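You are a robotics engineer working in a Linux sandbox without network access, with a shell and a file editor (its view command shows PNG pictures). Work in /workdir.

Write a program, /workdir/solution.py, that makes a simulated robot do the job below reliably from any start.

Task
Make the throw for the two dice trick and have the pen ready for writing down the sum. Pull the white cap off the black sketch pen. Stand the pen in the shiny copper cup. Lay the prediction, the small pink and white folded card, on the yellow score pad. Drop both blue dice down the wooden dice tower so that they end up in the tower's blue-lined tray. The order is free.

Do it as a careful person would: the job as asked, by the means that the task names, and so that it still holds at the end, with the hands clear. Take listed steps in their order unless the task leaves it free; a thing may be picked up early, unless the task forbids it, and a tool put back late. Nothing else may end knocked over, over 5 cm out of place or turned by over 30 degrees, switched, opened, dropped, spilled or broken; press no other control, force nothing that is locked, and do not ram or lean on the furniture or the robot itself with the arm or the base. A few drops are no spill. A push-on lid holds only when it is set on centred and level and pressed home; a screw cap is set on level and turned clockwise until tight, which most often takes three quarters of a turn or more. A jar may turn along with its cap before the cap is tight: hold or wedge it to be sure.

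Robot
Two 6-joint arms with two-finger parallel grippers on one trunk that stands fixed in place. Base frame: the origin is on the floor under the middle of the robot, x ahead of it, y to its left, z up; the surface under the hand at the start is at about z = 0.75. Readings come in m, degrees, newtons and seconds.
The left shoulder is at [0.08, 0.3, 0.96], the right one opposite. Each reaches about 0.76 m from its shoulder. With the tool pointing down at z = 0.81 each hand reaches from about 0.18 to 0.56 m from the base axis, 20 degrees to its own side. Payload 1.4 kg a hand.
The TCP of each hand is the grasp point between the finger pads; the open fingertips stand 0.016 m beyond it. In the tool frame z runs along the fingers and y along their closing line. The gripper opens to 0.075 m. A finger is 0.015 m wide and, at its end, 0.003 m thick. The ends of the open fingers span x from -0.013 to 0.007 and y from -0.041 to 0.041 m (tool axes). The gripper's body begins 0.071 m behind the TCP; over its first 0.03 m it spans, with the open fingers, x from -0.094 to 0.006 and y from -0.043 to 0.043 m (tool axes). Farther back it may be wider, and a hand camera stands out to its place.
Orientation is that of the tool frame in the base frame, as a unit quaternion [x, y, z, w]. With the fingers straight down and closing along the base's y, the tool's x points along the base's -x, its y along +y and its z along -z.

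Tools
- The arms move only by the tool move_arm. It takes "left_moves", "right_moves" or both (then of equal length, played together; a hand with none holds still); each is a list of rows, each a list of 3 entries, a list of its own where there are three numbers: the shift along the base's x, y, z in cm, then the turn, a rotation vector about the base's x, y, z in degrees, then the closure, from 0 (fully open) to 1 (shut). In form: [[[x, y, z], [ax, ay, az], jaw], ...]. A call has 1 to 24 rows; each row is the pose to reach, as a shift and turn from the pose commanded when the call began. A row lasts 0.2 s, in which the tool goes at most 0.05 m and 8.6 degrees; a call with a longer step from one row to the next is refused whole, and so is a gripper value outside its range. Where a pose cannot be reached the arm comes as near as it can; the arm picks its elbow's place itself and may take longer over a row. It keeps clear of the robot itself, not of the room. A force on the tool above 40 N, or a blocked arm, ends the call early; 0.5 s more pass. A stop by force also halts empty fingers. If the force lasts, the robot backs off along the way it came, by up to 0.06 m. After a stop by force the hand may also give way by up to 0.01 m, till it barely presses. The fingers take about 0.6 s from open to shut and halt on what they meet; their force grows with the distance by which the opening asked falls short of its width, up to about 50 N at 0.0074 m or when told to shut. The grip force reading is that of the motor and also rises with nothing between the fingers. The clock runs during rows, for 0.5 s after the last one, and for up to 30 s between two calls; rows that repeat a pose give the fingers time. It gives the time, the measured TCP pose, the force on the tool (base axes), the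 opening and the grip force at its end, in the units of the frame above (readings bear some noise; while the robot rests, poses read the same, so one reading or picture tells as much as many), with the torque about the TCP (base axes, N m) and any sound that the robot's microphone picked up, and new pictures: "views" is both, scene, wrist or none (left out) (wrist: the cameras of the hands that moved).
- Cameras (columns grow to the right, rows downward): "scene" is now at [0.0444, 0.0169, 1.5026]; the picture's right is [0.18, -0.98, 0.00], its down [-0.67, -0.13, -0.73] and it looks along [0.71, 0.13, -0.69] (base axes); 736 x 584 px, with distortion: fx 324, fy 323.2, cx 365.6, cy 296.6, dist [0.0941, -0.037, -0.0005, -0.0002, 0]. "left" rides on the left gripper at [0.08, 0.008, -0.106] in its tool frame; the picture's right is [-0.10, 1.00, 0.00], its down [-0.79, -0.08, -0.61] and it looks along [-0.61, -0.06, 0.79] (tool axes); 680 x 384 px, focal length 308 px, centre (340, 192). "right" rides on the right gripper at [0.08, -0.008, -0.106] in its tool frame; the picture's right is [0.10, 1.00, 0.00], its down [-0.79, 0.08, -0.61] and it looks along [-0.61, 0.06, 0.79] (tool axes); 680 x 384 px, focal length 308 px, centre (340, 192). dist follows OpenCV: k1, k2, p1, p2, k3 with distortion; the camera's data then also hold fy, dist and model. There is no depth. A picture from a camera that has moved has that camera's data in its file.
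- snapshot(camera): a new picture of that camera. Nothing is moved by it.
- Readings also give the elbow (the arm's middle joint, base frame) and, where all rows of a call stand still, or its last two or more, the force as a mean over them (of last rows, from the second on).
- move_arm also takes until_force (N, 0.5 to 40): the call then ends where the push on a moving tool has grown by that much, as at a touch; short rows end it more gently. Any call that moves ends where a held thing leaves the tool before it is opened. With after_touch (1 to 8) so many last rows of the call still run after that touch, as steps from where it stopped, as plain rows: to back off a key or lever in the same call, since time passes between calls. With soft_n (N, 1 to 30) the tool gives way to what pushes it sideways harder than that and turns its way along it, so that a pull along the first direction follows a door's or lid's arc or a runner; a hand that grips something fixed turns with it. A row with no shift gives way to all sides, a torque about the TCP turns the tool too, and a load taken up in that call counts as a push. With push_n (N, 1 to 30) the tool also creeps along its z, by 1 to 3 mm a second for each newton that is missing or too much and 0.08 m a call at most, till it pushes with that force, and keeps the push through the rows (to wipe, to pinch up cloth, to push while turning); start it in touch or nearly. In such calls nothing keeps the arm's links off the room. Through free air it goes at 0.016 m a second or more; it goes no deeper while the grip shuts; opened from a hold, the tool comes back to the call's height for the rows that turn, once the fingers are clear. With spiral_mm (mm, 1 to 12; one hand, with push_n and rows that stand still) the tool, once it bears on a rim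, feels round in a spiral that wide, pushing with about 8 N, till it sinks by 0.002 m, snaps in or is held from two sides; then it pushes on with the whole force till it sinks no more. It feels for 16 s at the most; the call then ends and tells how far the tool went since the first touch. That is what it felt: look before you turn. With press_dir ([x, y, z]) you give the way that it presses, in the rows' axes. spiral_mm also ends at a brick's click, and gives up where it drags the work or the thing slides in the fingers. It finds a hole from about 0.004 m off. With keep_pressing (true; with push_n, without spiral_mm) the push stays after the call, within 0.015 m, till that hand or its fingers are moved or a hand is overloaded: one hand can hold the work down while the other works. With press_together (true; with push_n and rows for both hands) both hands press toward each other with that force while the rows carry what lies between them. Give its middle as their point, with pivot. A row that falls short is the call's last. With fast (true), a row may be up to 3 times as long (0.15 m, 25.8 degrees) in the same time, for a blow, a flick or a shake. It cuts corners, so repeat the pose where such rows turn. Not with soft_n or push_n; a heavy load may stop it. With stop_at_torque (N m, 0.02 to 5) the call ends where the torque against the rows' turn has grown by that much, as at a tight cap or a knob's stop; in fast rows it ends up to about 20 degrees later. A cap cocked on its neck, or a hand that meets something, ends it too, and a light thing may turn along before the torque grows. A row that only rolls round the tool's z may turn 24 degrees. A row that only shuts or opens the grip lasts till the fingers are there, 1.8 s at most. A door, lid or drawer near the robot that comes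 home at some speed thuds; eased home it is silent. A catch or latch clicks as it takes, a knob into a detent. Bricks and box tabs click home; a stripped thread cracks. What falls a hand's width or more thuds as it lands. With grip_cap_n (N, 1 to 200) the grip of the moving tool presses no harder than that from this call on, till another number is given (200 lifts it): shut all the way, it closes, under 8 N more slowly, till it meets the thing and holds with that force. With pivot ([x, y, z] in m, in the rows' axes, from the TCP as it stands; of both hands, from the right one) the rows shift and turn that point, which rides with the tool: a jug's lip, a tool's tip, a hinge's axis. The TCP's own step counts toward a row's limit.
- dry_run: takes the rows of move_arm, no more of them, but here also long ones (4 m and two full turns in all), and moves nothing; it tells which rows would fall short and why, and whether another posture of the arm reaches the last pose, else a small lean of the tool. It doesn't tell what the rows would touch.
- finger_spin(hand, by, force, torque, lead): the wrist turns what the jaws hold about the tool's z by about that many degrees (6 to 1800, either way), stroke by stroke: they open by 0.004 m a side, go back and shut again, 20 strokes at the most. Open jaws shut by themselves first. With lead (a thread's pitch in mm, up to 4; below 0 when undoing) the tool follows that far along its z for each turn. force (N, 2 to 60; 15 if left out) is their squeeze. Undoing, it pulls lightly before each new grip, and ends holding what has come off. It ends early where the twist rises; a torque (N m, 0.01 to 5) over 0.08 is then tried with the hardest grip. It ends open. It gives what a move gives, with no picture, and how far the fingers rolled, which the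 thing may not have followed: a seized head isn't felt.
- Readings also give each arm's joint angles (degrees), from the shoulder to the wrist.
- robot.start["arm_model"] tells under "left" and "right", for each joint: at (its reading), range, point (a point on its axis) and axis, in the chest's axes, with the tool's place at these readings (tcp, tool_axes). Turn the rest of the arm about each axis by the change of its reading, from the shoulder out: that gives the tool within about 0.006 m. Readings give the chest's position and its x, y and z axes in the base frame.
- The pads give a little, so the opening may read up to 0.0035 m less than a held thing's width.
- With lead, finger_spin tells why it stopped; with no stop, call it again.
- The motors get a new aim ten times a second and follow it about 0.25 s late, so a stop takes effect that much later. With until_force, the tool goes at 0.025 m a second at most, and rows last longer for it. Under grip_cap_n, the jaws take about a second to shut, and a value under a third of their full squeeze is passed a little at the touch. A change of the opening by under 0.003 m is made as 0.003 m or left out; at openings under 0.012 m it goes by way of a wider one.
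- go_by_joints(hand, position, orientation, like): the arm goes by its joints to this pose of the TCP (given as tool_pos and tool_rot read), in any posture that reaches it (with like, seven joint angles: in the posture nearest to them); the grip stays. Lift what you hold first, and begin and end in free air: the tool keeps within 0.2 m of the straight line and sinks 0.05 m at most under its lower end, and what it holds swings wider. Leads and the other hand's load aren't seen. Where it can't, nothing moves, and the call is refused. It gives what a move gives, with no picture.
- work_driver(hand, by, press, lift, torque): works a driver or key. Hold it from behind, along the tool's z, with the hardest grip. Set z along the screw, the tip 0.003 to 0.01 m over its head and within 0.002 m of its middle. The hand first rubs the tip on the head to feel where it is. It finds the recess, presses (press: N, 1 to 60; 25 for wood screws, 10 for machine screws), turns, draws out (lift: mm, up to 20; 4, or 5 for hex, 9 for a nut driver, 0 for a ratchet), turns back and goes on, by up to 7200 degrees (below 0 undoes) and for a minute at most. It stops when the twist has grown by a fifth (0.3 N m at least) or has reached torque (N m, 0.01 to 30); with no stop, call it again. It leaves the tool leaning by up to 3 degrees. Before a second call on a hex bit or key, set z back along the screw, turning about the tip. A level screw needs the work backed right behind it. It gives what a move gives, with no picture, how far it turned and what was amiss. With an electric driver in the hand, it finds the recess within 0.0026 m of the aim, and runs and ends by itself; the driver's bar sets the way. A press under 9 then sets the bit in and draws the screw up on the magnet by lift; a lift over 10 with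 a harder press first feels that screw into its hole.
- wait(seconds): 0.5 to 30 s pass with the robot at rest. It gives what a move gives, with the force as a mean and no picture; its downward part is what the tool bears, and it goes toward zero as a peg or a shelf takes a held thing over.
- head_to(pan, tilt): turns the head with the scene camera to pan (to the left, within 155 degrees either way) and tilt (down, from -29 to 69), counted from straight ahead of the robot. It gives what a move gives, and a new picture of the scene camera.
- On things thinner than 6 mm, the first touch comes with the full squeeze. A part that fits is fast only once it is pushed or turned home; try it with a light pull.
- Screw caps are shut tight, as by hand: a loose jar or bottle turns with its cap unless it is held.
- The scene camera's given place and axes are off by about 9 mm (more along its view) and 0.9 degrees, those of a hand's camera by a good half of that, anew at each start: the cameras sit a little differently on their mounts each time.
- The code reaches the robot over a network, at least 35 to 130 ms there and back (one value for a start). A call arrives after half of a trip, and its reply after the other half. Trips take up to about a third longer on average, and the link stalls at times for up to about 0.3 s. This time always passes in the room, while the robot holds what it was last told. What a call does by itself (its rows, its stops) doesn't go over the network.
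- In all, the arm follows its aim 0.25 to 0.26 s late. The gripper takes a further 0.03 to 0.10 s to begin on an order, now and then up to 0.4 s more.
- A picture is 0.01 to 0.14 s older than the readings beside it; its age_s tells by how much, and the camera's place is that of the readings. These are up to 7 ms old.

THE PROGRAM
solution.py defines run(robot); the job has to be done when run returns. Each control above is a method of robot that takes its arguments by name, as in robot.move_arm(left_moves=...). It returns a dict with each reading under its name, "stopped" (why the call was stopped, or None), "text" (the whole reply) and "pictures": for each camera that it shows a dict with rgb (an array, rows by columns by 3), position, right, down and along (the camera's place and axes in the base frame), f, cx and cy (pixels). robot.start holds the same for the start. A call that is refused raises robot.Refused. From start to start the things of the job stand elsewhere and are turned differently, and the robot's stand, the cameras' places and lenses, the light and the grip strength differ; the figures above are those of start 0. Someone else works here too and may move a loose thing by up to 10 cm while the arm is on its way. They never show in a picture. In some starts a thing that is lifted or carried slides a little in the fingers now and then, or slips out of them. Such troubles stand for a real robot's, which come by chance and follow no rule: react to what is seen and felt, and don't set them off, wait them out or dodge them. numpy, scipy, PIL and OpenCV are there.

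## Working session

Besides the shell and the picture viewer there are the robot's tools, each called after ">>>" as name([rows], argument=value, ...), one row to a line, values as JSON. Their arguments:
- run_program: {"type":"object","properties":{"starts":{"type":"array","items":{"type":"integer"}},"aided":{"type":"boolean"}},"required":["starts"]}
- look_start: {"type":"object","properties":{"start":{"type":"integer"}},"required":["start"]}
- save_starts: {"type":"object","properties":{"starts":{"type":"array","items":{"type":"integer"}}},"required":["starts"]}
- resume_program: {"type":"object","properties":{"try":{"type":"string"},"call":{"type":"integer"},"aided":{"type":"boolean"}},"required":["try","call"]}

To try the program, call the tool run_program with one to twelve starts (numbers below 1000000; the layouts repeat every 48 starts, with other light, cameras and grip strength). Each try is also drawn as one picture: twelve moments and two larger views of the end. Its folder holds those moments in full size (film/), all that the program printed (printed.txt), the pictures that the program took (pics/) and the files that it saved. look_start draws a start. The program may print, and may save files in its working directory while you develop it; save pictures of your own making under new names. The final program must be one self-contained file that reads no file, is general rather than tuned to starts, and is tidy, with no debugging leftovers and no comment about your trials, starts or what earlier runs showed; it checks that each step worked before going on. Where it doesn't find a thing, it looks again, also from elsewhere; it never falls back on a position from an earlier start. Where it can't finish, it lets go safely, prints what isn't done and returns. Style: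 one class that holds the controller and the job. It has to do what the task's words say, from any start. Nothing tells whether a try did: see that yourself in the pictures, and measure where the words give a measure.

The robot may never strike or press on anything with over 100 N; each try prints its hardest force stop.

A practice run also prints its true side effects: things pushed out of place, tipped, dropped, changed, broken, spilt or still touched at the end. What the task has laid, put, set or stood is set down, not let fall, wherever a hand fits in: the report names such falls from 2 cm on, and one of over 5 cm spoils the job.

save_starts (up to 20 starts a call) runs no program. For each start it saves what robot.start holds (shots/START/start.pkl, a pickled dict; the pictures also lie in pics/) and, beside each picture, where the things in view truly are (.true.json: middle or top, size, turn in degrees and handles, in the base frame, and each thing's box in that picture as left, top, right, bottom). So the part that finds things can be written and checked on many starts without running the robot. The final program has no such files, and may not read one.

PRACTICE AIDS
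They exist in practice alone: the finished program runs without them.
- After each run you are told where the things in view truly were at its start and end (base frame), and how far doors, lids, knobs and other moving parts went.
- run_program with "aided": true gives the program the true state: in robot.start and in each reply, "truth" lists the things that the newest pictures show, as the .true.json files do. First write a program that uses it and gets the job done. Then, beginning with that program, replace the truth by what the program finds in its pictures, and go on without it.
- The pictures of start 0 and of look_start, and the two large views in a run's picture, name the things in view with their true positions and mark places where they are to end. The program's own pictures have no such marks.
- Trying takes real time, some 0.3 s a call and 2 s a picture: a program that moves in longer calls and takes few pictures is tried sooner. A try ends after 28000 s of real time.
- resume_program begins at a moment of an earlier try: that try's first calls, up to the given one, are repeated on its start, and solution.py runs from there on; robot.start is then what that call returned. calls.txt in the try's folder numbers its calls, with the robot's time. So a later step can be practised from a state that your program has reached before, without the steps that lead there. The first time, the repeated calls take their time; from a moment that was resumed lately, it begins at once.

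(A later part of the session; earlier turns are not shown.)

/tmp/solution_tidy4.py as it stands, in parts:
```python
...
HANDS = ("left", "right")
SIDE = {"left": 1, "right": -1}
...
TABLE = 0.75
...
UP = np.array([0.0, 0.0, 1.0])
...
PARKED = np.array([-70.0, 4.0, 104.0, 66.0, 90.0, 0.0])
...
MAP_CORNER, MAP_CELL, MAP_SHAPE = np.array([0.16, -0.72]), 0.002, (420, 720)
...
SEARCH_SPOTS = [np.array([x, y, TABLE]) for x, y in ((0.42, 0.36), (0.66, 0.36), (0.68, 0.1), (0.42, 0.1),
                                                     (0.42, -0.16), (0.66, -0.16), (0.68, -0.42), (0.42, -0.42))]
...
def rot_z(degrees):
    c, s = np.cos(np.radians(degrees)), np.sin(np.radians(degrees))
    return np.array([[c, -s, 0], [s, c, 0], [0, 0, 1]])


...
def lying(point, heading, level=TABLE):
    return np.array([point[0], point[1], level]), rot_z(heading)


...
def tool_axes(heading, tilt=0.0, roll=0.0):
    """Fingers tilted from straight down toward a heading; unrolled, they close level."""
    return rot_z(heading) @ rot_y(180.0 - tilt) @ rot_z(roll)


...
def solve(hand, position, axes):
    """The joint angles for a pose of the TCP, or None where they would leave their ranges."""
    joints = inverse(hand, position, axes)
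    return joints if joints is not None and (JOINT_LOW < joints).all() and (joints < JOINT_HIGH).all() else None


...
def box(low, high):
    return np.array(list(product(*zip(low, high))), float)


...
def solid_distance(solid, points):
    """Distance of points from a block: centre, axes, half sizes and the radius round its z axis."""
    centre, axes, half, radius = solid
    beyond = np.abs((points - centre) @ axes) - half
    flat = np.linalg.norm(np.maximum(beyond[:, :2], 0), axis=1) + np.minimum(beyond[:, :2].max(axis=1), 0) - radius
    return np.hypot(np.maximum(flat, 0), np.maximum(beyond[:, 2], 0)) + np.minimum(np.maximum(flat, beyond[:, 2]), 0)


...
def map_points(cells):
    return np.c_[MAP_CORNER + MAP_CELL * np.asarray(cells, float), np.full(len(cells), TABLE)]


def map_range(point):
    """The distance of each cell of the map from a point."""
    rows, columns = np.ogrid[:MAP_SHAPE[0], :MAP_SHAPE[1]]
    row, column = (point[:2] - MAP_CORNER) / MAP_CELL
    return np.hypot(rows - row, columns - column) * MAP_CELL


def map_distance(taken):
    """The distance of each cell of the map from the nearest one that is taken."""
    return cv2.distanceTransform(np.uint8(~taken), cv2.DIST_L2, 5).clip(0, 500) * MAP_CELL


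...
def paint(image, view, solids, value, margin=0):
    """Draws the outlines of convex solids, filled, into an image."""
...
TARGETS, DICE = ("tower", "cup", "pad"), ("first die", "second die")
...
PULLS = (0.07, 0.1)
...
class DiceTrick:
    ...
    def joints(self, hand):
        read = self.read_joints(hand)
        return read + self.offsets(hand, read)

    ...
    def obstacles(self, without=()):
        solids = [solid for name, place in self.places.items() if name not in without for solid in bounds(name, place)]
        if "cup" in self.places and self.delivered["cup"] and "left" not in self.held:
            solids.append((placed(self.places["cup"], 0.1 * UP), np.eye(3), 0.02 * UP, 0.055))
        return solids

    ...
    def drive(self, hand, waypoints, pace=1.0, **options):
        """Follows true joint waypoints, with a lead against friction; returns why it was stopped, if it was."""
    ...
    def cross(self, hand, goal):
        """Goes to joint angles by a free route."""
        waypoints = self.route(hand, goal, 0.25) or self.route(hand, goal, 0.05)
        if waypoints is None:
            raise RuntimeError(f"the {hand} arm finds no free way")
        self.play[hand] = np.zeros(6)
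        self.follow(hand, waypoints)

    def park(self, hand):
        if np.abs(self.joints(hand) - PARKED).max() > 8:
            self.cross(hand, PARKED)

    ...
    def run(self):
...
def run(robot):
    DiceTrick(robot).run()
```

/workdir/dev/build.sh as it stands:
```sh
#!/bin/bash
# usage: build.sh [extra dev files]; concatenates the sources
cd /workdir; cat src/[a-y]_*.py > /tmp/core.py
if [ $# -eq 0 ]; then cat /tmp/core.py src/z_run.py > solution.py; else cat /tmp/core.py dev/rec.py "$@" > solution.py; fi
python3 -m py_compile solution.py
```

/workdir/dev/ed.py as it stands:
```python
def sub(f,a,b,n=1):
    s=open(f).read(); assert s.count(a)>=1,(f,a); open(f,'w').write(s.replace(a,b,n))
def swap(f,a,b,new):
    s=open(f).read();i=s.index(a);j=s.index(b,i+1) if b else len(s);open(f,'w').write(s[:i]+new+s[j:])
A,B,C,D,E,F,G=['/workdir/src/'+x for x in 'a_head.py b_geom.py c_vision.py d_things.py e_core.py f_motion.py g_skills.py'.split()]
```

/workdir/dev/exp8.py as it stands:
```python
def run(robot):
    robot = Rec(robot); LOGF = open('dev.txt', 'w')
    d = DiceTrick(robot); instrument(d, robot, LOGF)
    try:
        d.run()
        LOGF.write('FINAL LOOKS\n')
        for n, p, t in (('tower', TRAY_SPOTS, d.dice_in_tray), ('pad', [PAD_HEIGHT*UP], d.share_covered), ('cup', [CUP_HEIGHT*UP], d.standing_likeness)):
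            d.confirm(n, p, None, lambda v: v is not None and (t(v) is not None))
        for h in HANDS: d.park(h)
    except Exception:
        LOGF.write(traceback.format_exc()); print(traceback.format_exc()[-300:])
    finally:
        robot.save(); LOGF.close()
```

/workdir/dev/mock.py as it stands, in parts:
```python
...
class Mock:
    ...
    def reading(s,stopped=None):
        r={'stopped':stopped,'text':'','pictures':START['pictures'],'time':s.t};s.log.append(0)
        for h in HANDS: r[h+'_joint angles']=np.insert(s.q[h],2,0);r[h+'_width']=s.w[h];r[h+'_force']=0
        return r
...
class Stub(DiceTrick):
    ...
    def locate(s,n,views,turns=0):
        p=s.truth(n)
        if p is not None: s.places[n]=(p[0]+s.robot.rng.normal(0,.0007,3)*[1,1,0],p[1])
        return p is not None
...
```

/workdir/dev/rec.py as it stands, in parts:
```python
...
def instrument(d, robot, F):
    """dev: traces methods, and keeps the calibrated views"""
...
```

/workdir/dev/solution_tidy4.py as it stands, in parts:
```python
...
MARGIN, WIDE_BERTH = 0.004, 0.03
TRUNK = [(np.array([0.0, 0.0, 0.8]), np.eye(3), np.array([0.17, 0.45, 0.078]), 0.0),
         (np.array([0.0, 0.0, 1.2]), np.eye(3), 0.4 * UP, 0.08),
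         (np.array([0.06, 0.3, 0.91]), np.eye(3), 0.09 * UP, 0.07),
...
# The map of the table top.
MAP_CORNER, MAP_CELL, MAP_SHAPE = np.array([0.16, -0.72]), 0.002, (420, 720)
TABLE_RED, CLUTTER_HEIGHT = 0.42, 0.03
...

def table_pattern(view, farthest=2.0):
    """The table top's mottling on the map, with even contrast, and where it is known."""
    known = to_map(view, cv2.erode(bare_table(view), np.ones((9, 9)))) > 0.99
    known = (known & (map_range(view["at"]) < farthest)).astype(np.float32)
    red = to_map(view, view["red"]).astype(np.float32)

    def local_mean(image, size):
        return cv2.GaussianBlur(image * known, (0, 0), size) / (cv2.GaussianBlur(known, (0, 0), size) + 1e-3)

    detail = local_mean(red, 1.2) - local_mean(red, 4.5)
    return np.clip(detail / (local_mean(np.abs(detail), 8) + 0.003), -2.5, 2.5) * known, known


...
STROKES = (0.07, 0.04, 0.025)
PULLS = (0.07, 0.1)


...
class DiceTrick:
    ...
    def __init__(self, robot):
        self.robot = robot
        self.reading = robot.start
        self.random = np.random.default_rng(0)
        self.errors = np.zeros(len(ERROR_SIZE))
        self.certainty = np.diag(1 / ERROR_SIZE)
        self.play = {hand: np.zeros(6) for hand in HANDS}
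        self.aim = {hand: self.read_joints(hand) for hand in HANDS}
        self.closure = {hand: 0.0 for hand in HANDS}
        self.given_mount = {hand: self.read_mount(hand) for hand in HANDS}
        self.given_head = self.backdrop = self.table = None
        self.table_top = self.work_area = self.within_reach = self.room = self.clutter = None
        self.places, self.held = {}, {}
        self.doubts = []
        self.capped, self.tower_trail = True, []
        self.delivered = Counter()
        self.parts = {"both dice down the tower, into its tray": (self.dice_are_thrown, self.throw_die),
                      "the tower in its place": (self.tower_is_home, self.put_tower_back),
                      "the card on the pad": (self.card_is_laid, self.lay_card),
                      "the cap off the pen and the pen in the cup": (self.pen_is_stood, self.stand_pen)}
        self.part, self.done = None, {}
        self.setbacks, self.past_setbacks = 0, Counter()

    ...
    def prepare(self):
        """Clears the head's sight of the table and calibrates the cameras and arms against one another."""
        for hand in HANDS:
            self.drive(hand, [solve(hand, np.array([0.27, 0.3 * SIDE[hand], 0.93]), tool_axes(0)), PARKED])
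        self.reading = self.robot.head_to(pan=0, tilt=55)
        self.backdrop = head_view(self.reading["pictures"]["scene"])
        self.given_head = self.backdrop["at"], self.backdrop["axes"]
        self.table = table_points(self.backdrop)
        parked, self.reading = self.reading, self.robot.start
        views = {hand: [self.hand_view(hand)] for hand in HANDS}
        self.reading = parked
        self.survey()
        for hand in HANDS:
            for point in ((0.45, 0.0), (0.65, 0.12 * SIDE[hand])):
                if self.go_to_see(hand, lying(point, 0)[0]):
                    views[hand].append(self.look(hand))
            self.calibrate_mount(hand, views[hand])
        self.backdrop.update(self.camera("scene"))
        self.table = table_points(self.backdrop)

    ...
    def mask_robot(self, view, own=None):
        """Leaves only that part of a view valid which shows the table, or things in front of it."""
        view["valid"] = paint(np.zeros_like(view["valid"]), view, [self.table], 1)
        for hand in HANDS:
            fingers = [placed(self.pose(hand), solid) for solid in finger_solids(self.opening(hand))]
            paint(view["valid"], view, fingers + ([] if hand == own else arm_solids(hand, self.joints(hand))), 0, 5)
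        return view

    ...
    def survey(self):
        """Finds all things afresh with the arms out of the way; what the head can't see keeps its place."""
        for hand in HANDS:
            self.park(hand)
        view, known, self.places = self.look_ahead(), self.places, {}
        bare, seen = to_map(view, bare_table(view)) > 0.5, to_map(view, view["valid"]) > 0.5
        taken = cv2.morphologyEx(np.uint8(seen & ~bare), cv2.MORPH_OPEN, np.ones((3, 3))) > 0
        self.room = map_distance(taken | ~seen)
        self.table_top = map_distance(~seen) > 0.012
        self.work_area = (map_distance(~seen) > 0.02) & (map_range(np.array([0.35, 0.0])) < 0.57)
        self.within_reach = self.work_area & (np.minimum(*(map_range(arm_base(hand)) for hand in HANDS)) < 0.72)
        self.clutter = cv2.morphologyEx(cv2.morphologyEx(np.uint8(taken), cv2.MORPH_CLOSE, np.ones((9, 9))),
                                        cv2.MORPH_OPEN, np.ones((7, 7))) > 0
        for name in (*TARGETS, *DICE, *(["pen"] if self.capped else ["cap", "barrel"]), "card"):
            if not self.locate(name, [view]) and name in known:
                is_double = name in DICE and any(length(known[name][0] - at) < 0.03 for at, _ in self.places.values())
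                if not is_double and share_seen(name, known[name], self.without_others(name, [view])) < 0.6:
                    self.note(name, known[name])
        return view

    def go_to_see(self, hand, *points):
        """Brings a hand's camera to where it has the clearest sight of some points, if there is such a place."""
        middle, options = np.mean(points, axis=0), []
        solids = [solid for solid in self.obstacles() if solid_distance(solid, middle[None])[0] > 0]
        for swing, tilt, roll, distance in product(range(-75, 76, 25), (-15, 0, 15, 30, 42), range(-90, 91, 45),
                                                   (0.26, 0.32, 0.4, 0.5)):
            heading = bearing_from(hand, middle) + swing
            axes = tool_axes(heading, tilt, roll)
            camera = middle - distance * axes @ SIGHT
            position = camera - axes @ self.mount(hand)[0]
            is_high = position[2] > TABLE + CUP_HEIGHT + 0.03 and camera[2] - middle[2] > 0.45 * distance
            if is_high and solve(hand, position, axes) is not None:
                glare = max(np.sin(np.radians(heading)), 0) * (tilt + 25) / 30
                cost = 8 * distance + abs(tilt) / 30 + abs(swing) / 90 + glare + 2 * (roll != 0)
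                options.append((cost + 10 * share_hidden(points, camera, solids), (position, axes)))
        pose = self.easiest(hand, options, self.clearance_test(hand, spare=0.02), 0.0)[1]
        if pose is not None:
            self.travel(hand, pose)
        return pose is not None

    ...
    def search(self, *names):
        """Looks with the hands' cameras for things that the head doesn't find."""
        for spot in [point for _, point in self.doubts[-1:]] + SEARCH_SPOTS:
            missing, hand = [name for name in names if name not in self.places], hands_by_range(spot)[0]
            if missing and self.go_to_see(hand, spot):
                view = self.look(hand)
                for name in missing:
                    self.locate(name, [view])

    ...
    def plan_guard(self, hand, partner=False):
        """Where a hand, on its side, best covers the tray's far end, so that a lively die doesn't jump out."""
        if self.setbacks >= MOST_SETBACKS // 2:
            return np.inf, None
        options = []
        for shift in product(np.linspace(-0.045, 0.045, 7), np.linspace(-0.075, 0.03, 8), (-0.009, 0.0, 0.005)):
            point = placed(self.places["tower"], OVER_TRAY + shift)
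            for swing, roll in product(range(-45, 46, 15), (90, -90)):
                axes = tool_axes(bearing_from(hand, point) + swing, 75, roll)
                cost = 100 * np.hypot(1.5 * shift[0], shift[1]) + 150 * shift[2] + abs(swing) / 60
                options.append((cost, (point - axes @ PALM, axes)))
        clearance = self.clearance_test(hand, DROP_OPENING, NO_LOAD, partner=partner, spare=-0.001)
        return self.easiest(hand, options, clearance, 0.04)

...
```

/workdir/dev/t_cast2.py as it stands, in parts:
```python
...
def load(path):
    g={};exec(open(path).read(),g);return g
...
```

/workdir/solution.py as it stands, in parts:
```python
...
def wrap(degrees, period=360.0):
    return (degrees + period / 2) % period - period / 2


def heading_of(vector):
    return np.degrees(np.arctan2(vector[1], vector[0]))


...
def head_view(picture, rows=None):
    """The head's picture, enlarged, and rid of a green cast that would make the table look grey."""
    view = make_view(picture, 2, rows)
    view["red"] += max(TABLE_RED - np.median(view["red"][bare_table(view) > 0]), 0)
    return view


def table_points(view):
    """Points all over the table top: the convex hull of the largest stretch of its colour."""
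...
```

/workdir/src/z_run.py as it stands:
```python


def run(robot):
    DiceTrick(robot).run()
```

View /workdir/runs/063_start45/pics/000_scene.png

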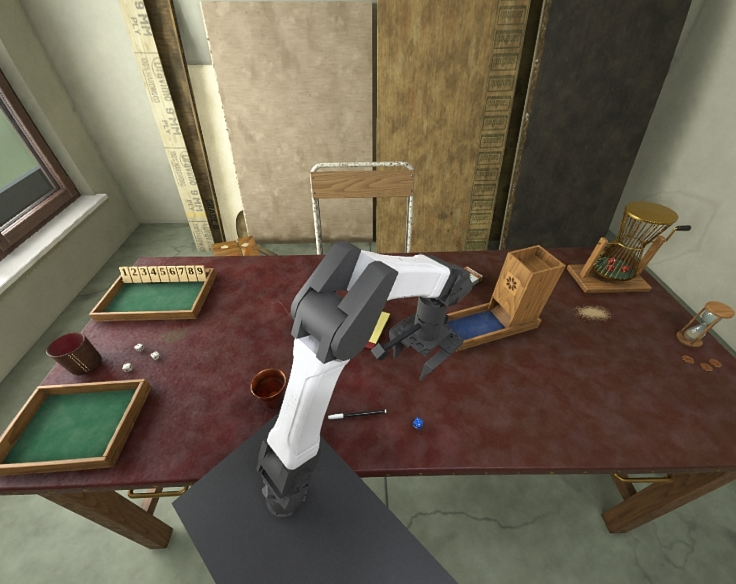

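View /workdir/runs/063_start45/pics/005_scene.png

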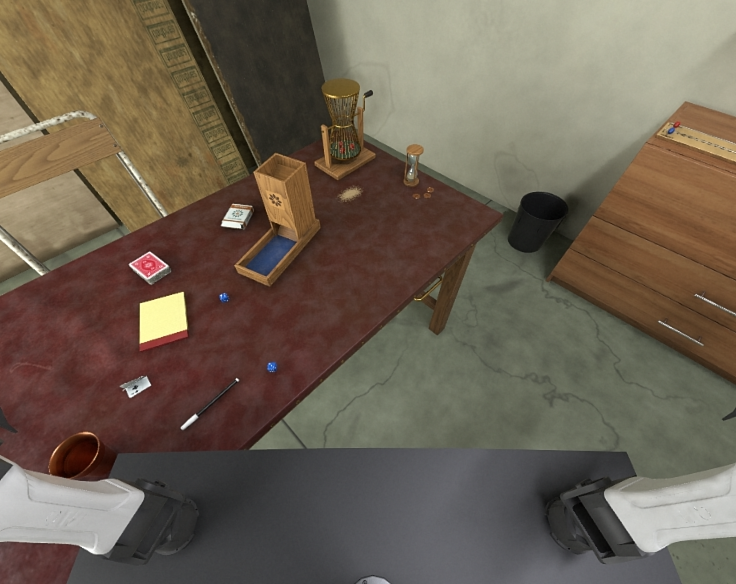

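```bash
cd /workdir; cat dev/mock.py; cat dev/load.py; cat dev/t_back.py; grep -n "PARKED" src/*.py
```

```text
"""usage: mock.py seed0 seed1 [mode] ; kinematic mock with stubbed vision. mode: m=moves, s=slips, v=verbose"""
exec(open('/workdir/dev/t_find.py').read().split("if __name__")[0])
exec(open('/workdir/dev/rec.py').read())
import io,contextlib
START=pickle.load(open('/workdir/shots/1/start.pkl','rb'))
WID={'die':.017,'card':.008,'pen':.0067,'barrel':.0067,'cap':.0086}
class Mock:
    class Refused(Exception): pass
    def __init__(s,layout,rng,mode):
        s.start=START;s.rng=rng;s.mode=mode;s.t=0;s.log=[0];s.hits=Counter();s.notes=[]
        s.q={h:np.delete(np.array(START[h+'_joint angles'],float),2) for h in HANDS};s.cmd={h:forward(h,s.q[h]) for h in HANDS}
        s.w={h:.075 for h in HANDS};s.P={k:tplaces(layout,k)[0] for k in('tower','cup','pad','pen','card')}
        s.P['a die'],s.P['b die']=tplaces(layout,'die');s.H={};s.got=Counter();s.moves=2*('m' in mode);s.slips=1*('s' in mode)
    def reading(s,stopped=None):
        r={'stopped':stopped,'text':'','pictures':START['pictures'],'time':s.t};s.log.append(0)
        for h in HANDS: r[h+'_joint angles']=np.insert(s.q[h],2,0);r[h+'_width']=s.w[h];r[h+'_force']=0
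        return r
    def wait(s,seconds): s.t+=seconds;return s.reading()
    def land(s,h):
        n,g=s.H.pop(h);p=chain(forward(h,s.q[h]),undo(g))
        if any(m==n for m,_ in s.H.values()): return
        m=middle_of(n,p);k=n.split()[-1]
        if k=='die' and m[2]>.955 and abs(placed(undo(s.P['tower']),m)[:2]-[0,SHAFT_MIDDLE]).max()<.035: s.got['tower']+=1
        elif k=='card' and length((m-s.P['pad'][0])[:2])<.04: s.got['pad']+=1
        elif k=='barrel' and p[1][2,0]>.8 and length((m-s.P['cup'][0])[:2])<.03: s.got['cup']+=1
        else:
            if p[0][2]>.77: s.notes.append(f'fall {n} {p[0][2]-.75:.2f}')
            hd=heading_of(p[1][:,0]);q=lying(m-rot_z(hd)@kind_of(n).mark.mean(0),hd);s.P[n]=q
            if p[0][2]>.79: s.displace(n,.03,.1)
    def displace(s,n,a,b):
        for _ in range(200):
            old=s.P[n];m=middle_of(n,old)+s.rng.uniform(a,b)*rot_z(s.rng.uniform(0,360))[:,0];hd=heading_of(old[1][:,0])+s.rng.uniform(-35,35)
            q=lying(m-rot_z(hd)@kind_of(n).mark.mean(0),hd);pts=np.vstack(body_of(n,q)+[middle_of(n,q)[None]])
            if .3<m[0] and range_from(hands_by_range(m)[0],m)<.72 and abs(m[1])<.47 and all(solid_distance(so,pts).min()>.015 for o in s.P if o!=n for so in bounds(o,s.P[o])):
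                s.P[n]=q;s.notes.append(f'moved {n} {m[:2].round(2)}');return
    def move_arm(s,left_moves=None,right_moves=None,views=None):
        h='left' if left_moves else 'right';rows=left_moves or right_moves;p0,a0=s.cmd[h];assert 0<len(rows)<=24
        prev=s.cmd[h];s.t+=.5
        for sh,tu,j in rows:
            c=(p0+np.array(sh)/100,rot_vector(np.array(tu,float))@a0);s.t+=.2
            if length(c[0]-prev[0])>.05 or length(turn_between(prev[1],c[1]))>8.6: raise s.Refused('step')
            prev=s.cmd[h]=c;aim=inverse(h,*c)
            if aim is None: s.hits['unreach']+=1;continue
            before=forward(h,s.q[h]);s.q[h]=np.clip(s.q[h],aim-JOINT_FRICTION,aim+JOINT_FRICTION);pose=forward(h,s.q[h])
            tip=placed(pose,PINCH);want=.075*(1-j)
            if want>.02 and h in s.H: s.land(h)
            if j==1 and s.w[h]>.02:
                held={n:chain(forward(o,s.q[o]),undo(g)) for o,(n,g) in s.H.items()}
                for n,p in {**s.P,**held}.items():
                    if n.split()[-1] in WID and min(solid_distance(so,tip[None])[0] for so in bounds(n,p))<.006:
                        s.P.pop(n,None);g=chain(undo(p),pose)
                        if n=='pen' and n in held: s.H['right']=('barrel',s.H['right'][1]);n,g='cap',chain(undo(CAP_SEAT),g)
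                        s.H[h]=(n,g);break
            s.w[h]=WID[s.H[h][0].split()[-1]] if h in s.H else want
            sp=arm_spheres(h,s.q[h],hand_spheres(s.w[h],s.d.mount(h)));o=HANDS[h=='left']
            for n,p in list(s.P.items()):
                gap=min((solid_distance(so,sp[:,:3])-sp[:,3]).min() for so in bounds(n,p))
                if n.endswith('die') and j==1 and h not in s.H and gap<.004: s.P[n]=(p[0]+(pose[0]-before[0])*[1,1,0],p[1])
                elif gap<-.002 and not(n=='card' and s.w[h]>.02): s.hits[f"{n}#{len(s.log)}"]+=1
                if s.moves and n!='tower' and length(tip-middle_of(n,p))<.09 and pose[0][2]<before[0][2]-.003 and s.rng.random()<.05 and length((tip-middle_of(n,p))[:2])<.06: s.moves-=1;s.displace(n,.07,.1)
            so=arm_spheres(o,s.q[o],hand_spheres(s.w[o],s.d.mount(o)))
            if (cdist(sp[:,:3],so[:,:3])-sp[:,3:]-so[:,3]).min()<0: s.hits['partner']+=1
            if (sp[:,2]-sp[:,3]).min()<.742: s.hits['table']+=1
            if s.slips and h in s.H and pose[0][2]>.79 and s.rng.random()<.008: s.slips-=1;s.land(h);s.w[h]=0;return s.reading('left the tool')
        return s.reading()
class Stub(DiceTrick):
    def prepare(s):
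        s.robot.d=s
        for h in HANDS: s.drive(h,[solve(h,np.array([0.27,0.3*SIDE[h],0.93]),tool_axes(0)),PARKED])
        s.clutter=np.zeros(MAP_SHAPE,bool);s.room=None
    def look(s,h,calibrate=True): s.send(h,[s.aim[h]]*2);return {}
    def look_ahead(s): return {}
    def truth(s,n):
        P=s.robot.P
        if n in DICE:
            c=[p for k,p in P.items() if k.endswith('die') and not any(o in DICE and o!=n and length(q[0]-p[0])<.012 for o,q in s.places.items())]
            return min(c,key=lambda p:length(p[0]-s.places[n][0]) if n in s.places else 0,default=None)
        return P.get(n) or (P.get('pen') if n=='barrel' else None)
    def without_others(s,n,v): return []
    def locate(s,n,views,turns=0):
        p=s.truth(n)
        if p is not None: s.places[n]=(p[0]+s.robot.rng.normal(0,.0007,3)*[1,1,0],p[1])
        return p is not None
    def is_faint(s,n,v,sharpness,least): return True
    def anchor(s,h): s.aim[h]=s.read_joints(h);s.robot.cmd[h]=forward(h,s.aim[h])
    def survey(s):
        for h in HANDS: s.park(h)
        s.places={}
        for n in("tower","cup","pad",*DICE,*(["pen"] if s.capped else ["barrel","cap"]),"card"): s.locate(n,[])
        taken=np.zeros(MAP_SHAPE,bool);P=map_points(np.argwhere(~taken))+0.001*UP
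        for so in s.obstacles(): taken|=(solid_distance(so,P)<0.002).reshape(MAP_SHAPE)
        taken|=((P[:,0]<.27)|(P[:,0]>.85)|(abs(P[:,1])>.5)).reshape(MAP_SHAPE);s.room=map_distance(taken);return {}
    def dice_in_tray(s,v): return [],1.5*s.robot.got["tower"]
    def share_covered(s,v): return s.robot.got['pad']
    def standing_likeness(s,v): return s.robot.got['cup']
    def refit_held(s,*a,**k): return 0
def fit_place(n,v,m,h): return 0,M.P.get('pen') or lying(m,0)
def likeness(*a): return float('pen' in M.P)
if __name__=='__main__':
  mode=(sys.argv+[''])[3]
  for seed in range(int(sys.argv[1]),int(sys.argv[2])):
    M=Mock(seed%20,np.random.default_rng(seed),mode);d=Stub(M);out=io.StringIO()
    if 'v' in mode: instrument(d,M,sys.stdout)
    with contextlib.redirect_stdout(out): d.run()
    ok=[M.got[k] for k in('tower','pad','cup')]==[2,1,1];S=Counter(l[9:] for l in out.getvalue().splitlines() if l.startswith('Setb'))
    if not ok or M.hits or 'q' not in mode: print(seed,'ok' if ok else 'FAIL',f'{M.t:.0f}s',dict(M.hits) or '',dict(S) or '',*M.notes,flush=True)
import sys;sys.path.insert(0,'/workdir/dev')
from util import *
import glob as _g
exec(''.join(open(f).read() for f in sorted(_g.glob('/workdir/src/[a-y]_*.py'))))
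def LOG(run): return pickle.load(open(f'/workdir/runs/{run}/log.pkl','rb'))
RUNS=['013_start0','012_start2','012_start3','013_start5','013_start7','013_start9','013_start11','013_start13']
def DATA(run):
    L=LOG(run);V=pickle.load(open(f'/workdir/runs/{run}/views.pkl','rb'));s=int(run.split('start')[1])
    pic=[r for n,k,r in L if n=='head_to'][0]['pictures']['scene']
    head=make_view(pic,2);head.update(V['head']);head['rgb']=undist(pic,2.0);out=[]
    for v in V['views']:
        r=L[v['call']][2];p=r['pictures'][v['hand']];w=make_view(p);w.update(at=v['at'],axes=v['axes'],rgb=p['rgb'],tag=v['tag'],hand=v['hand'])
        paint(w['valid'],{**w,'at':v['mount'][0],'axes':v['mount'][1]},finger_solids(r[v['hand']+'_width']),0,4);out.append(w)
    return s,head,out
def undist(picture,zoom):
    lens=np.array([[picture["f"],0,picture["cx"]],[0,picture.get("fy",picture["f"]),picture["cy"]],[0,0,1]]);rgb=picture['rgb']
    maps=cv2.initUndistortRectifyMap(lens,np.array(picture.get("dist",[0.0]*5),float),None,np.diag([zoom,zoom,1.0])@lens,(int(rgb.shape[1]*zoom),int(rgb.shape[0]*zoom)),cv2.CV_32FC1)
    return cv2.remap(rgb,*maps,cv2.INTER_LINEAR)
def bgr(v): return np.ascontiguousarray(v['rgb'][...,::-1])
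def wire(im,v,pts,col=(0,255,0),k=1):
    u=project(v,pts)*k
    for i in range(8):
        for b in(1,2,4):
            if not i&b: cv2.line(im,tuple(u[i].round().astype(int).tolist()),tuple(u[i|b].round().astype(int).tolist()),col,1)
def crop(im,c,w,h=None):
    h=h or w;c=np.round(c).astype(int);im=cv2.copyMakeBorder(im,h,h,w,w,cv2.BORDER_CONSTANT);x=int(np.clip(c[0]+w-w//2,0,im.shape[1]-w));y=int(np.clip(c[1]+h-h//2,0,im.shape[0]-h));return im[y:y+h,x:x+w].copy()
exec(open('/workdir/dev/v.py').read().split("if __name__")[0])
def restore(run,call):
    L,V=RUN(run);v=[v for v in V if v['call']==call][0]
    class R:
        start=L[0][2]
        def snapshot(s,camera): return L[call][2]
    t=DiceTrick(R());t.reading=dict(L[0][2])
    for h in HANDS: t.reading[h+'_joint angles']=np.insert(PARKED,2,0)
    t.backdrop=head_view([r for n,k,r in L if n=='head_to'][0]['pictures']['scene']);t.given_head=v['at'],v['axes'];t.backdrop.update(t.camera('scene'));t.table=table_points(t.backdrop)
    t.survey();return t
if __name__=='__main__':
    t=restore('061_start33631',178);home=(np.array([.640,-.315,.747]),rot_z(71));now=t.places['tower'];print(now[0],heading_of(now[1][:,0]))
    for h in HANDS:
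        c=t.clearance_test(h,.04,NO_LOAD,['tower'],low=True)
        for i,(cost,g) in enumerate(RIM_GRASPS):
            a=hardship(h,chain(now,g),c,HOVER);b=hardship(h,chain(home,g),c,HOVER);p=t.plan_put(h,'tower',g,[(0,home)])[0]
            if min(a,b)<99: print(h,i,g[0].round(3),round(a,2),round(b,2),round(p,2),[None if (q:=inverse(h,*raised(chain(pl,g),r))) is None else q.round().astype(int).tolist() for pl in (now,home) for r in (0,HOVER)])
    print('PLAN',t.plan_slide(home))
    pickle.dump((t.clutter,t.table_top,t.places),open('/tmp/st.pkl','wb'))
    im=cv2.cvtColor(np.uint8(t.clutter)*255,cv2.COLOR_GRAY2BGR)
    for pl,col in((now,(0,255,0)),(home,(0,0,255))):
        for r,cc in zip(*map_cells(placed(pl,FOOTPRINT))): cv2.circle(im,(int(cc),int(r)),1,col,-1)
    cv2.imwrite('view/a.png',im[::-1,::-1])
src/a_head.py:36:PARKED = np.array([-70.0, 4.0, 104.0, 66.0, 90.0, 0.0])
src/e_core.py:123:            self.drive(hand, [solve(hand, np.array([0.27, 0.3 * SIDE[hand], 0.93]), tool_axes(0)), PARKED])
src/f_motion.py:150:        if np.abs(self.joints(hand) - PARKED).max() > 8:
src/f_motion.py:151:            self.cross(hand, PARKED)
```

```bash
cd /workdir; cat > dev/t_face.py <<'E'
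import sys,pickle,glob
sys.path.insert(0,'/workdir')
from solution import *
out=[]
for d in sorted(glob.glob('/workdir/shots/*'),key=lambda d:int(d.split('/')[-1])):
    st=pickle.load(open(d+'/start.pkl','rb'))
    pts=table_points(head_view(st['pictures']['scene']))[:,:2].astype(np.float32)
    c=cv2.boxPoints(cv2.minAreaRect(pts))
    side=max(np.diff(c[:3],axis=0),key=length)
    out.append((int(d.split('/')[-1]),round(float(wrap(heading_of(side)-90,180)),1),round(float(heading_of(min(pts,key=length))))))
print(out)
E
python3 dev/t_face.py
```

```text
[(0, -1.6, 2), (1, 1.3, -5), (2, -0.6, 1), (3, -0.0, 1), (4, -0.0, -3), (5, -0.7, 5), (6, 1.4, 2), (7, -0.7, 0), (8, -0.6, 0), (9, 0.7, 4), (10, -0.3, 2), (11, -0.2, -6), (12, -0.6, 2), (13, -0.4, -4), (14, -0.2, 5), (15, -0.3, 4), (16, 0.5, 8), (17, 0.3, -1), (18, -0.3, 1), (19, 1.4, 4), (20, -0.1, 1), (21, 1.4, -4), (22, 0.9, -4), (23, 0.1, 1), (24, 1.2, -3), (25, 0.6, 6), (26, 1.5, 0), (27, -0.3, -3), (28, -0.4, 0), (29, -0.4, 0), (30, -1.0, 0), (31, -0.5, -5), (32, -1.1, 4), (33, -2.1, -3), (34, 1.2, 4), (35, -0.0, 3), (36, 0.4, 5), (37, 0.4, -5), (38, -0.7, -1), (39, -1.7, 1), (40, -1.8, -2), (41, 0.8, 5), (42, -0.6, 2), (43, -0.8, -4), (44, -0.1, -3), (45, 45.6, 43), (48, -0.5, 3), (49, -0.6, 2), (50, 0.3, 1), (51, -0.5, -3), (52, -0.2, 5), (53, -0.3, 3), (54, -1.3, -2), (55, -0.3, -1), (56, -0.3, -5), (57, 0.5, 6), (58, -0.3, 3), (59, -2.7, 2), (60, 0.2, -1), (61, 0.4, 5), (62, -0.2, 8), (63, -1.3, 5), (64, 0.2, -4), (65, 0.1, 2), (66, 0.2, 5), (67, 0.9, 0), (93, 44.9, 43), (96, -0.2, 3), (97, 1.2, -2), (98, 0.8, -1), (99, -0.6, -3), (100, -0.5, -1), (101, -1.8, -3), (102, 0.2, -3), (103, -1.2, -2), (104, -0.2, 4), (105, -0.5, -5), (106, 0.2, -10), (107, 0.9, 0), (108, -1.9, 0), (109, -0.6, 2), (110, -0.9, 3), (111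, 0.6, 3), (112, -0.4, -2), (113, 2.1, 1), (114, 0.7, 1), (115, 0.2, -5), (141, 56.0, 43), (144, 0.2, 5), (145, -0.2, -1), (146, 0.5, 1), (147, 1.3, -2), (148, -0.2, 1), (149, -1.8, 4), (150, 0.4, 4), (151, -0.9, 4), (152, 0.7, -2), (153, -0.4, -1), (154, -0.8, -1), (155, -0.8, -1), (156, 0.7, 2), (157, 1.1, -1), (158, -3.4, -3), (159, -0.5, -1), (160, -0.3, -7), (161, 0.2, 1), (162, 2.1, 2), (163, -0.3, 4), (189, 44.6, 42)]
```

```bash
cd /workdir; cat > /tmp/e1.py <<'E'
exec(open('/workdir/dev/ed.py').read())
sub(A,'''PARKED = np.array([-70.0, 4.0, 104.0, 66.0, 90.0, 0.0])
''','''PARKED = np.array([-70.0, 4.0, 104.0, 66.0, 90.0, 0.0])
TUCKED = np.array([-132.0, 30.0, 52.0, 78.0, 90.0, 0.0])
''')
sub(A,'np.array([0.16, -0.72]), 0.002, (420, 720)','np.array([0.0, -0.8]), 0.002, (500, 800)')
sub(A,'''TRUNK = [(np.array([0.0, 0.0, 0.8]), np.eye(3), np.array([0.17, 0.45, 0.078]), 0.0),
''','''DECK_MIDDLE, DECK_HALF = np.array([0.0, 0.0, 0.8]), np.array([0.17, 0.45, 0.078])
TRUNK = [(DECK_MIDDLE, np.eye(3), DECK_HALF, 0.0),
''')
sub(C,'''def table_pattern(''','''def table_bearing(picture):
    """The way, to the nearest eighth of a turn, in which the table lies before the robot."""
    nearest = min(table_points(head_view(picture))[:, :2], key=length)
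    return 45 * round(heading_of(nearest) / 45)


def table_pattern(''')
sub(E,'''        self.given_head = self.backdrop = self.table = None
''','''        self.facing, self.parked = 0, {hand: PARKED for hand in HANDS}
        self.given_head = self.backdrop = self.table = None
''')
sub(E,'''        for hand in HANDS:
            self.drive(hand, [solve(hand, np.array([0.27, 0.3 * SIDE[hand], 0.93]), tool_axes(0)), PARKED])
        self.reading = self.robot.head_to(pan=0, tilt=55)
''','''        self.facing = table_bearing(self.reading["pictures"]["scene"])
        for hand in HANDS:
            way = [TUCKED * [0, 1, 1, 1, 1, 1], TUCKED] if SIDE[hand] * self.facing > 0 else [PARKED]
            self.parked[hand] = way[-1]
            self.drive(hand, [solve(hand, np.array([0.27, 0.3 * SIDE[hand], 0.93]), tool_axes(0)), *way])
        self.reading = self.robot.head_to(pan=self.facing, tilt=55)
''')
sub(E,'''[self.table], 1)
''','''[self.table], 1)
        if own is None:
            paint(view["valid"], view, [DECK_MIDDLE + box(-DECK_HALF, DECK_HALF)], 0, 3)
''')
sub(E,'map_range(np.array([0.35, 0.0])) < 0.57','map_range(0.35 * rot_z(self.facing)[:, 0]) < 0.57')
sub(E,'np.sin(np.radians(heading)), 0)','np.sin(np.radians(heading - self.facing)), 0)')
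sub(E,'self.doubts[-1:]] + SEARCH_SPOTS:','self.doubts[-1:]] + [rot_z(self.facing) @ at for at in SEARCH_SPOTS]:')
sub(F,'''self.joints(hand) - PARKED).max() > 8:
            self.cross(hand, PARKED)''','''self.joints(hand) - self.parked[hand]).max() > 8:
            self.cross(hand, self.parked[hand])''')
sub(G,'''        options = []
        for x, y, height, heading in product((0.33, 0.37, 0.41), (-0.08, -0.03), (0.05, 0.085, 0.12), (90, 70, 110)):
            place = lying((x, y), heading, TABLE + height)
            cost = 20 * height + abs(heading - 90) / 40 + 10 * abs(x - 0.37)
''','''        ways = np.where(map_distance(~self.table_top) > 0.04, map_range(MEETING), np.inf)
        over_table, options = map_points([np.unravel_index(ways.argmin(), MAP_SHAPE)])[0], []
        for x, y, height, heading in product((-0.04, 0.0, 0.04), (-0.025, 0.025), (0.05, 0.085, 0.12), (90, 70, 110)):
            place = lying(over_table + [x, y, 0], heading, TABLE + height)
            cost = 20 * height + abs(heading - 90) / 40 + 10 * abs(x)
''')
sub(D,'''PULLS = (0.07, 0.1)
''','''MEETING, PULLS = np.array([0.37, -0.056]), (0.07, 0.1)
''')
E
python3 /tmp/e1.py; cat dev/t_find.py | head -30
cat > dev/m45.py <<'E'
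exec(open('/workdir/dev/mock.py').read().split("if __name__=='__main__'")[0])
class Stub2(Stub):
    def prepare(s):
        s.robot.d=s;s.facing=FACE
        for h in HANDS:
            way=[TUCKED*[0,1,1,1,1,1],TUCKED] if SIDE[h]*s.facing>0 else [PARKED];s.parked[h]=way[-1]
            s.drive(h,[solve(h,np.array([0.27,0.3*SIDE[h],0.93]),tool_axes(0)),*way])
        s.clutter=np.zeros(MAP_SHAPE,bool);s.room=None
    def survey(s):
        for h in HANDS: s.park(h)
        s.places={}
        for n in("tower","cup","pad",*DICE,*(["pen"] if s.capped else ["barrel","cap"]),"card"): s.locate(n,[])
        taken=np.zeros(MAP_SHAPE,bool);P=map_points(np.argwhere(~taken))+0.001*UP;W=P@rot_z(FACE)
        for so in s.obstacles(): taken|=(solid_distance(so,P)<0.002).reshape(MAP_SHAPE)
        off=((W[:,0]<.30)|(W[:,0]>1.05)|((P[:,0]<.2)&(abs(P[:,1])<.53))).reshape(MAP_SHAPE)
        s.table_top=map_distance(off)>.012;s.room=map_distance(taken|off);return {}
FACE=45
def L45():
    return {'pen':lying(np.array([.283,.346,0])-rot_z(140)@[.064,0,0],140),'cup':lying((.168,.527),0),'pad':lying((.494,.526),111),'tower':lying((.748,.266),-117),
     'card':lying((.32,.50),20),'a die':lying((.359,.23),95),'b die':lying((.6,.38),10)}
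if __name__=='__main__':
  mode=(sys.argv+[''])[3]
  for seed in range(int(sys.argv[1]),int(sys.argv[2])):
    M=Mock(0,np.random.default_rng(seed),mode);M.P=L45();d=Stub2(M);out=io.StringIO()
    if 'p' in mode: d.parts=dict(list(d.parts.items())[-1:])
    if 'v' in mode: instrument(d,M,sys.stdout)
    with contextlib.redirect_stdout(out): d.run()
    ok=[M.got[k] for k in('tower','pad','cup')]==[2,1,1];S=Counter(l[9:] for l in out.getvalue().splitlines() if l.startswith('Setb'))
    print(seed,dict(M.got),f'{M.t:.0f}s',dict(M.hits) or '',dict(S) or '',*M.notes,flush=True)
E
time python3 dev/m45.py 0 1 pv 2>&1 | grep -v "locate\|glide\|grip" | cut -c1-200 | head -90
```

```text
exec(open('/workdir/dev/load.py').read())
import time
NAMES={'die':'blue die','cup':'conjuring cup','pad':'score pad','card':'folded card','pen':'black sketch pen','tower':'dice tower','cap':'pen cap'}
def tplaces(s,k):
    out=[]
    for t in truth(s)[NAMES[k]]:
        p=lying(t['centre'],t['yaw'])
        if k=='pen': p=lying(t['centre'],t['yaw']+180);p=(placed(p,np.array([-0.064,0,0])),p[1])
        out.append(p)
    return out
def err(s,k,p):
    t=min(tplaces(s,k),key=lambda t:length(middle_of(k,t)-middle_of(k,p)));e=(middle_of(k,p)-middle_of(k,t))[:2]*1e3
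    return f'({e[0]:.0f},{e[1]:.0f},{wrap(heading_of(p[1][:,0])-heading_of(t[1][:,0]),KINDS[k].period or 1):.0f})' if length(e)<40 else f'@{p[0][0]:.2f},{p[0][1]:.2f}'
REG=(np.minimum(map_range(arm_base('left')),map_range(arm_base('right')))<0.8)
def masked(v,places,name,table):
    valid=v['valid']*paint(np.zeros_like(v['valid']),v,[table],1)
    for n,p in places.items():
        if n not in(name,'pad') and name not in('tower',): paint(valid,v,body_of(n,p),0,5)
    return {**v,'valid':valid}
if __name__=='__main__':
  for r in RUNS:
    s,head,vs=DATA(r);table=table_points(head);P={};out=[]
    for n in('tower','cup','pad','a die','b die','pen','card'):
        k=n.split()[-1];t0=time.time();F=sorted(find(n,[masked(head,P,n,table)],REG),key=lambda f:-f[0])
        if F:P[n]=F[0][1]
        out.append(f'{k} '+' '.join(f'{q:.2f}{err(s,k,p)}' for q,p in F[:2])+f' [{time.time()-t0:.1f}]')
    print(s,' | '.join(out))
 > survey  #4
 > stand_pen  #4
  > find_pen  #4
   > need cup pen #4
    > search cup pen #4
   > inspect pen #4
    travel left [285, 343, 889]h13t15 ->  err [-0.0, -0.0, 0.0] F 0 #4 0.2s
    look_ahead  -> {}  #5 0.0s
  plan_pick pen [333, 304, 750]h140 [[0.25,[19, 0, 14]h0t35],[0,[18, 0, 14]h0t40],[0.4,[17, 0, 13]h0t48]]  [right] ->   #5 0.0s
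  > shift pen [30] [90,60]  #6
   plan_pick pen [504, 43, 750]h90 [[0.25,[19, 0, 14]h0t35],[0,[18, 0, 14]h0t40],[0.4,[17, 0, 13]h0t48]]  [right] -> [right,[18, 0, 14]h0t40]  #5 0.0s
   plan_pick pen [470, 52, 750]h60 [[0.25,[19, 0, 14]h0t35],[0,[18, 0, 14]h0t40],[0.4,[17, 0, 13]h0t48]]  [right] -> [right,[18, 0, 14]h0t40]  #5 0.0s
   plan_pick pen [528, 19, 750]h90 [[0.25,[19, 0, 14]h0t35],[0,[18, 0, 14]h0t40],[0.4,[17, 0, 13]h0t48]]  [right] -> [right,[18, 0, 14]h0t40]  #5 0.0s
   plan_pick pen [494, 28, 750]h60 [[0.25,[19, 0, 14]h0t35],[0,[18, 0, 14]h0t40],[0.4,[17, 0, 13]h0t48]]  [right] -> [right,[18, 0, 14]h0t40]  #5 0.0s
   plan_pick pen [504, 19, 750]h90 [[0.25,[19, 0, 14]h0t35],[0,[18, 0, 14]h0t40],[0.4,[17, 0, 13]h0t48]]  [right] -> [right,[18, 0, 14]h0t40]  #5 0.0s
   plan_pick pen [470, 28, 750]h60 [[0.25,[19, 0, 14]h0t35],[0,[18, 0, 14]h0t40],[0.4,[17, 0, 13]h0t48]]  [right] -> [right,[18, 0, 14]h0t40]  #5 0.0s
   plan_pick pen [480, 43, 750]h90 [[0.25,[19, 0, 14]h0t35],[0,[18, 0, 14]h0t40],[0.4,[17, 0, 13]h0t48]]  [right] -> [right,[18, 0, 14]h0t40]  #5 0.0s
   plan_pick pen [445, 52, 750]h60 [[0.25,[19, 0, 14]h0t35],[0,[18, 0, 14]h0t40],[0.4,[17, 0, 13]h0t48]]  [right] -> [right,[18, 0, 14]h0t40]  #5 0.0s
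   plan_pick pen [480, 67, 750]h90 [[0.25,[19, 0, 14]h0t35],[0,[18, 0, 14]h0t40],[0.4,[17, 0, 13]h0t48]]  [right] -> [right,[18, 0, 14]h0t40]  #5 0.0s
   plan_pick pen [445, 76, 750]h60 [[0.25,[19, 0, 14]h0t35],[0,[18, 0, 14]h0t40],[0.4,[17, 0, 13]h0t48]]  [right] -> [right,[18, 0, 14]h0t40]  #5 0.0s
   plan_pick pen [480, 19, 750]h90 [[0.25,[19, 0, 14]h0t35],[0,[18, 0, 14]h0t40],[0.4,[17, 0, 13]h0t48]]  [right] -> [right,[18, 0, 14]h0t40]  #5 0.0s
   plan_pick pen [445, 28, 750]h60 [[0.25,[19, 0, 14]h0t35],[0,[18, 0, 14]h0t40],[0.4,[17, 0, 13]h0t48]]  [right] -> [right,[18, 0, 14]h0t40]  #5 0.0s
   plan_pick pen [333, 304, 750]h140 [30]  -> [left,[62, 0, 15]h-180t15]  #5 0.1s
   > pick_up pen [30] left [62, 0, 15]h-180t15 #6
    travel left [286, 344, 815]h-40t15 ->  err [-0.0, -0.0, -0.0] F 0 #7 0.1s
    look_ahead  -> {}  #8 0.0s
    look_ahead  -> {}  #11 0.0s
    > close_on left pen [285, 344, 765]h-40t15 #12
   > set_down left [12] #15
    travel left [504, 105, 816]h-90t15 ->  err [-0.0, 0.0, -0.0] F 0 #15 0.2s
    > release left [504, 105, 766]h-90t15 #18
     > let_go left [504, 105, 766]h-90t15 0.05 None #19
 > survey  #21
 > stand_pen  #23
  > find_pen  #23
   > need cup pen #23
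    > search cup pen #23
   > inspect pen #23
    travel left [445, 130, 873]h-23t15 ->  err [-0.0, 0.0, -0.0] F 0 #24 0.3s
    look_ahead  -> {}  #25 0.0s
  plan_pick pen [505, 43, 750]h90 [[0.25,[19, 0, 14]h0t35],[0,[18, 0, 14]h0t40],[0.4,[17, 0, 13]h0t48]]  [right] -> [right,[18, 0, 14]h0t40]  #25 0.0s
  > pick_up pen [[0.25,[19, 0, 14]h0t35],[0,[18, 0, 14]h0t40],[0.4,[17, 0, 13]h0t48]] right [18, 0, 14]h0t40 #26
   travel right [505, 62, 814]h-270t40 ->  err [-0.0, -0.0, -0.0] F 0 #30 0.5s
   look_ahead  -> {}  #31 0.0s
   look_ahead  -> {}  #34 0.0s
   > close_on right pen [507, 61, 764]h-270t40 #35
  > hold_out  #38
   plan_meeting pen [18, 0, 14]h0t40 -> [1.58,[462, 29, 814]h90t40]  #37 0.2s
   travel right [462, 29, 814]h90t40 ->  err [-0.0, -0.0, -0.0] F 0 #38 0.1s
   > come_over cap [130, 0, 8]h-180t52 #40
    travel left [462, 141, 848]h-90t52 ->  err [-0.0, 0.0, -0.0] F 0 #42 0.2s
   refit_held {} -> 0  #43 0.0s
  > pull_cap [0.505, 0.164, 0.755] #44
   > take_from_right cap [130, 0, 8]h-180t52 #44
    > close_on left cap [462, 141, 808]h-90t52 #45
   > set_down left [1080] #48
    travel left [591, 163, 818]h-20t52 ->  err [-0.0, 0.0, -0.0] F 0 #48 0.1s
    > release left [591, 163, 768]h-20t52 #51
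     > let_go left [591, 163, 768]h-20t52 0.05 None #52
  > come_over barrel [97, 0, 8]h-180t55 #54
   travel left [462, 108, 848]h-90t55 ->  err [-0.0, 0.0, -0.0] F 0 #55 0.1s
  > take_from_right barrel [97, 0, 8]h-180t55 #57
   > close_on left barrel [462, 108, 808]h-90t55 #58
  > bring_to left cup  0.096 #62
   travel left [170, 525, 955]h-40t35 ->  err [-0.0, -0.0, -0.0] F 0 #64 0.6s
   look_ahead  -> {}  #65 0.0s
   look_ahead  -> {}  #68 0.0s
  > release left [170, 526, 859]h-40t35 0.096 #69
   > let_go left [170, 526, 859]h-40t35 0.096 None #70
 > survey  #72
 standing_likeness {} -> 1  #73 0.0s
0 {'cup': 1} 155s  
real	0m16.331s
user	0m16.399s
sys	0m0.918s
```

```bash
cd /workdir; dev/build.sh dev/exp8.py
```

```text
(no output)
```

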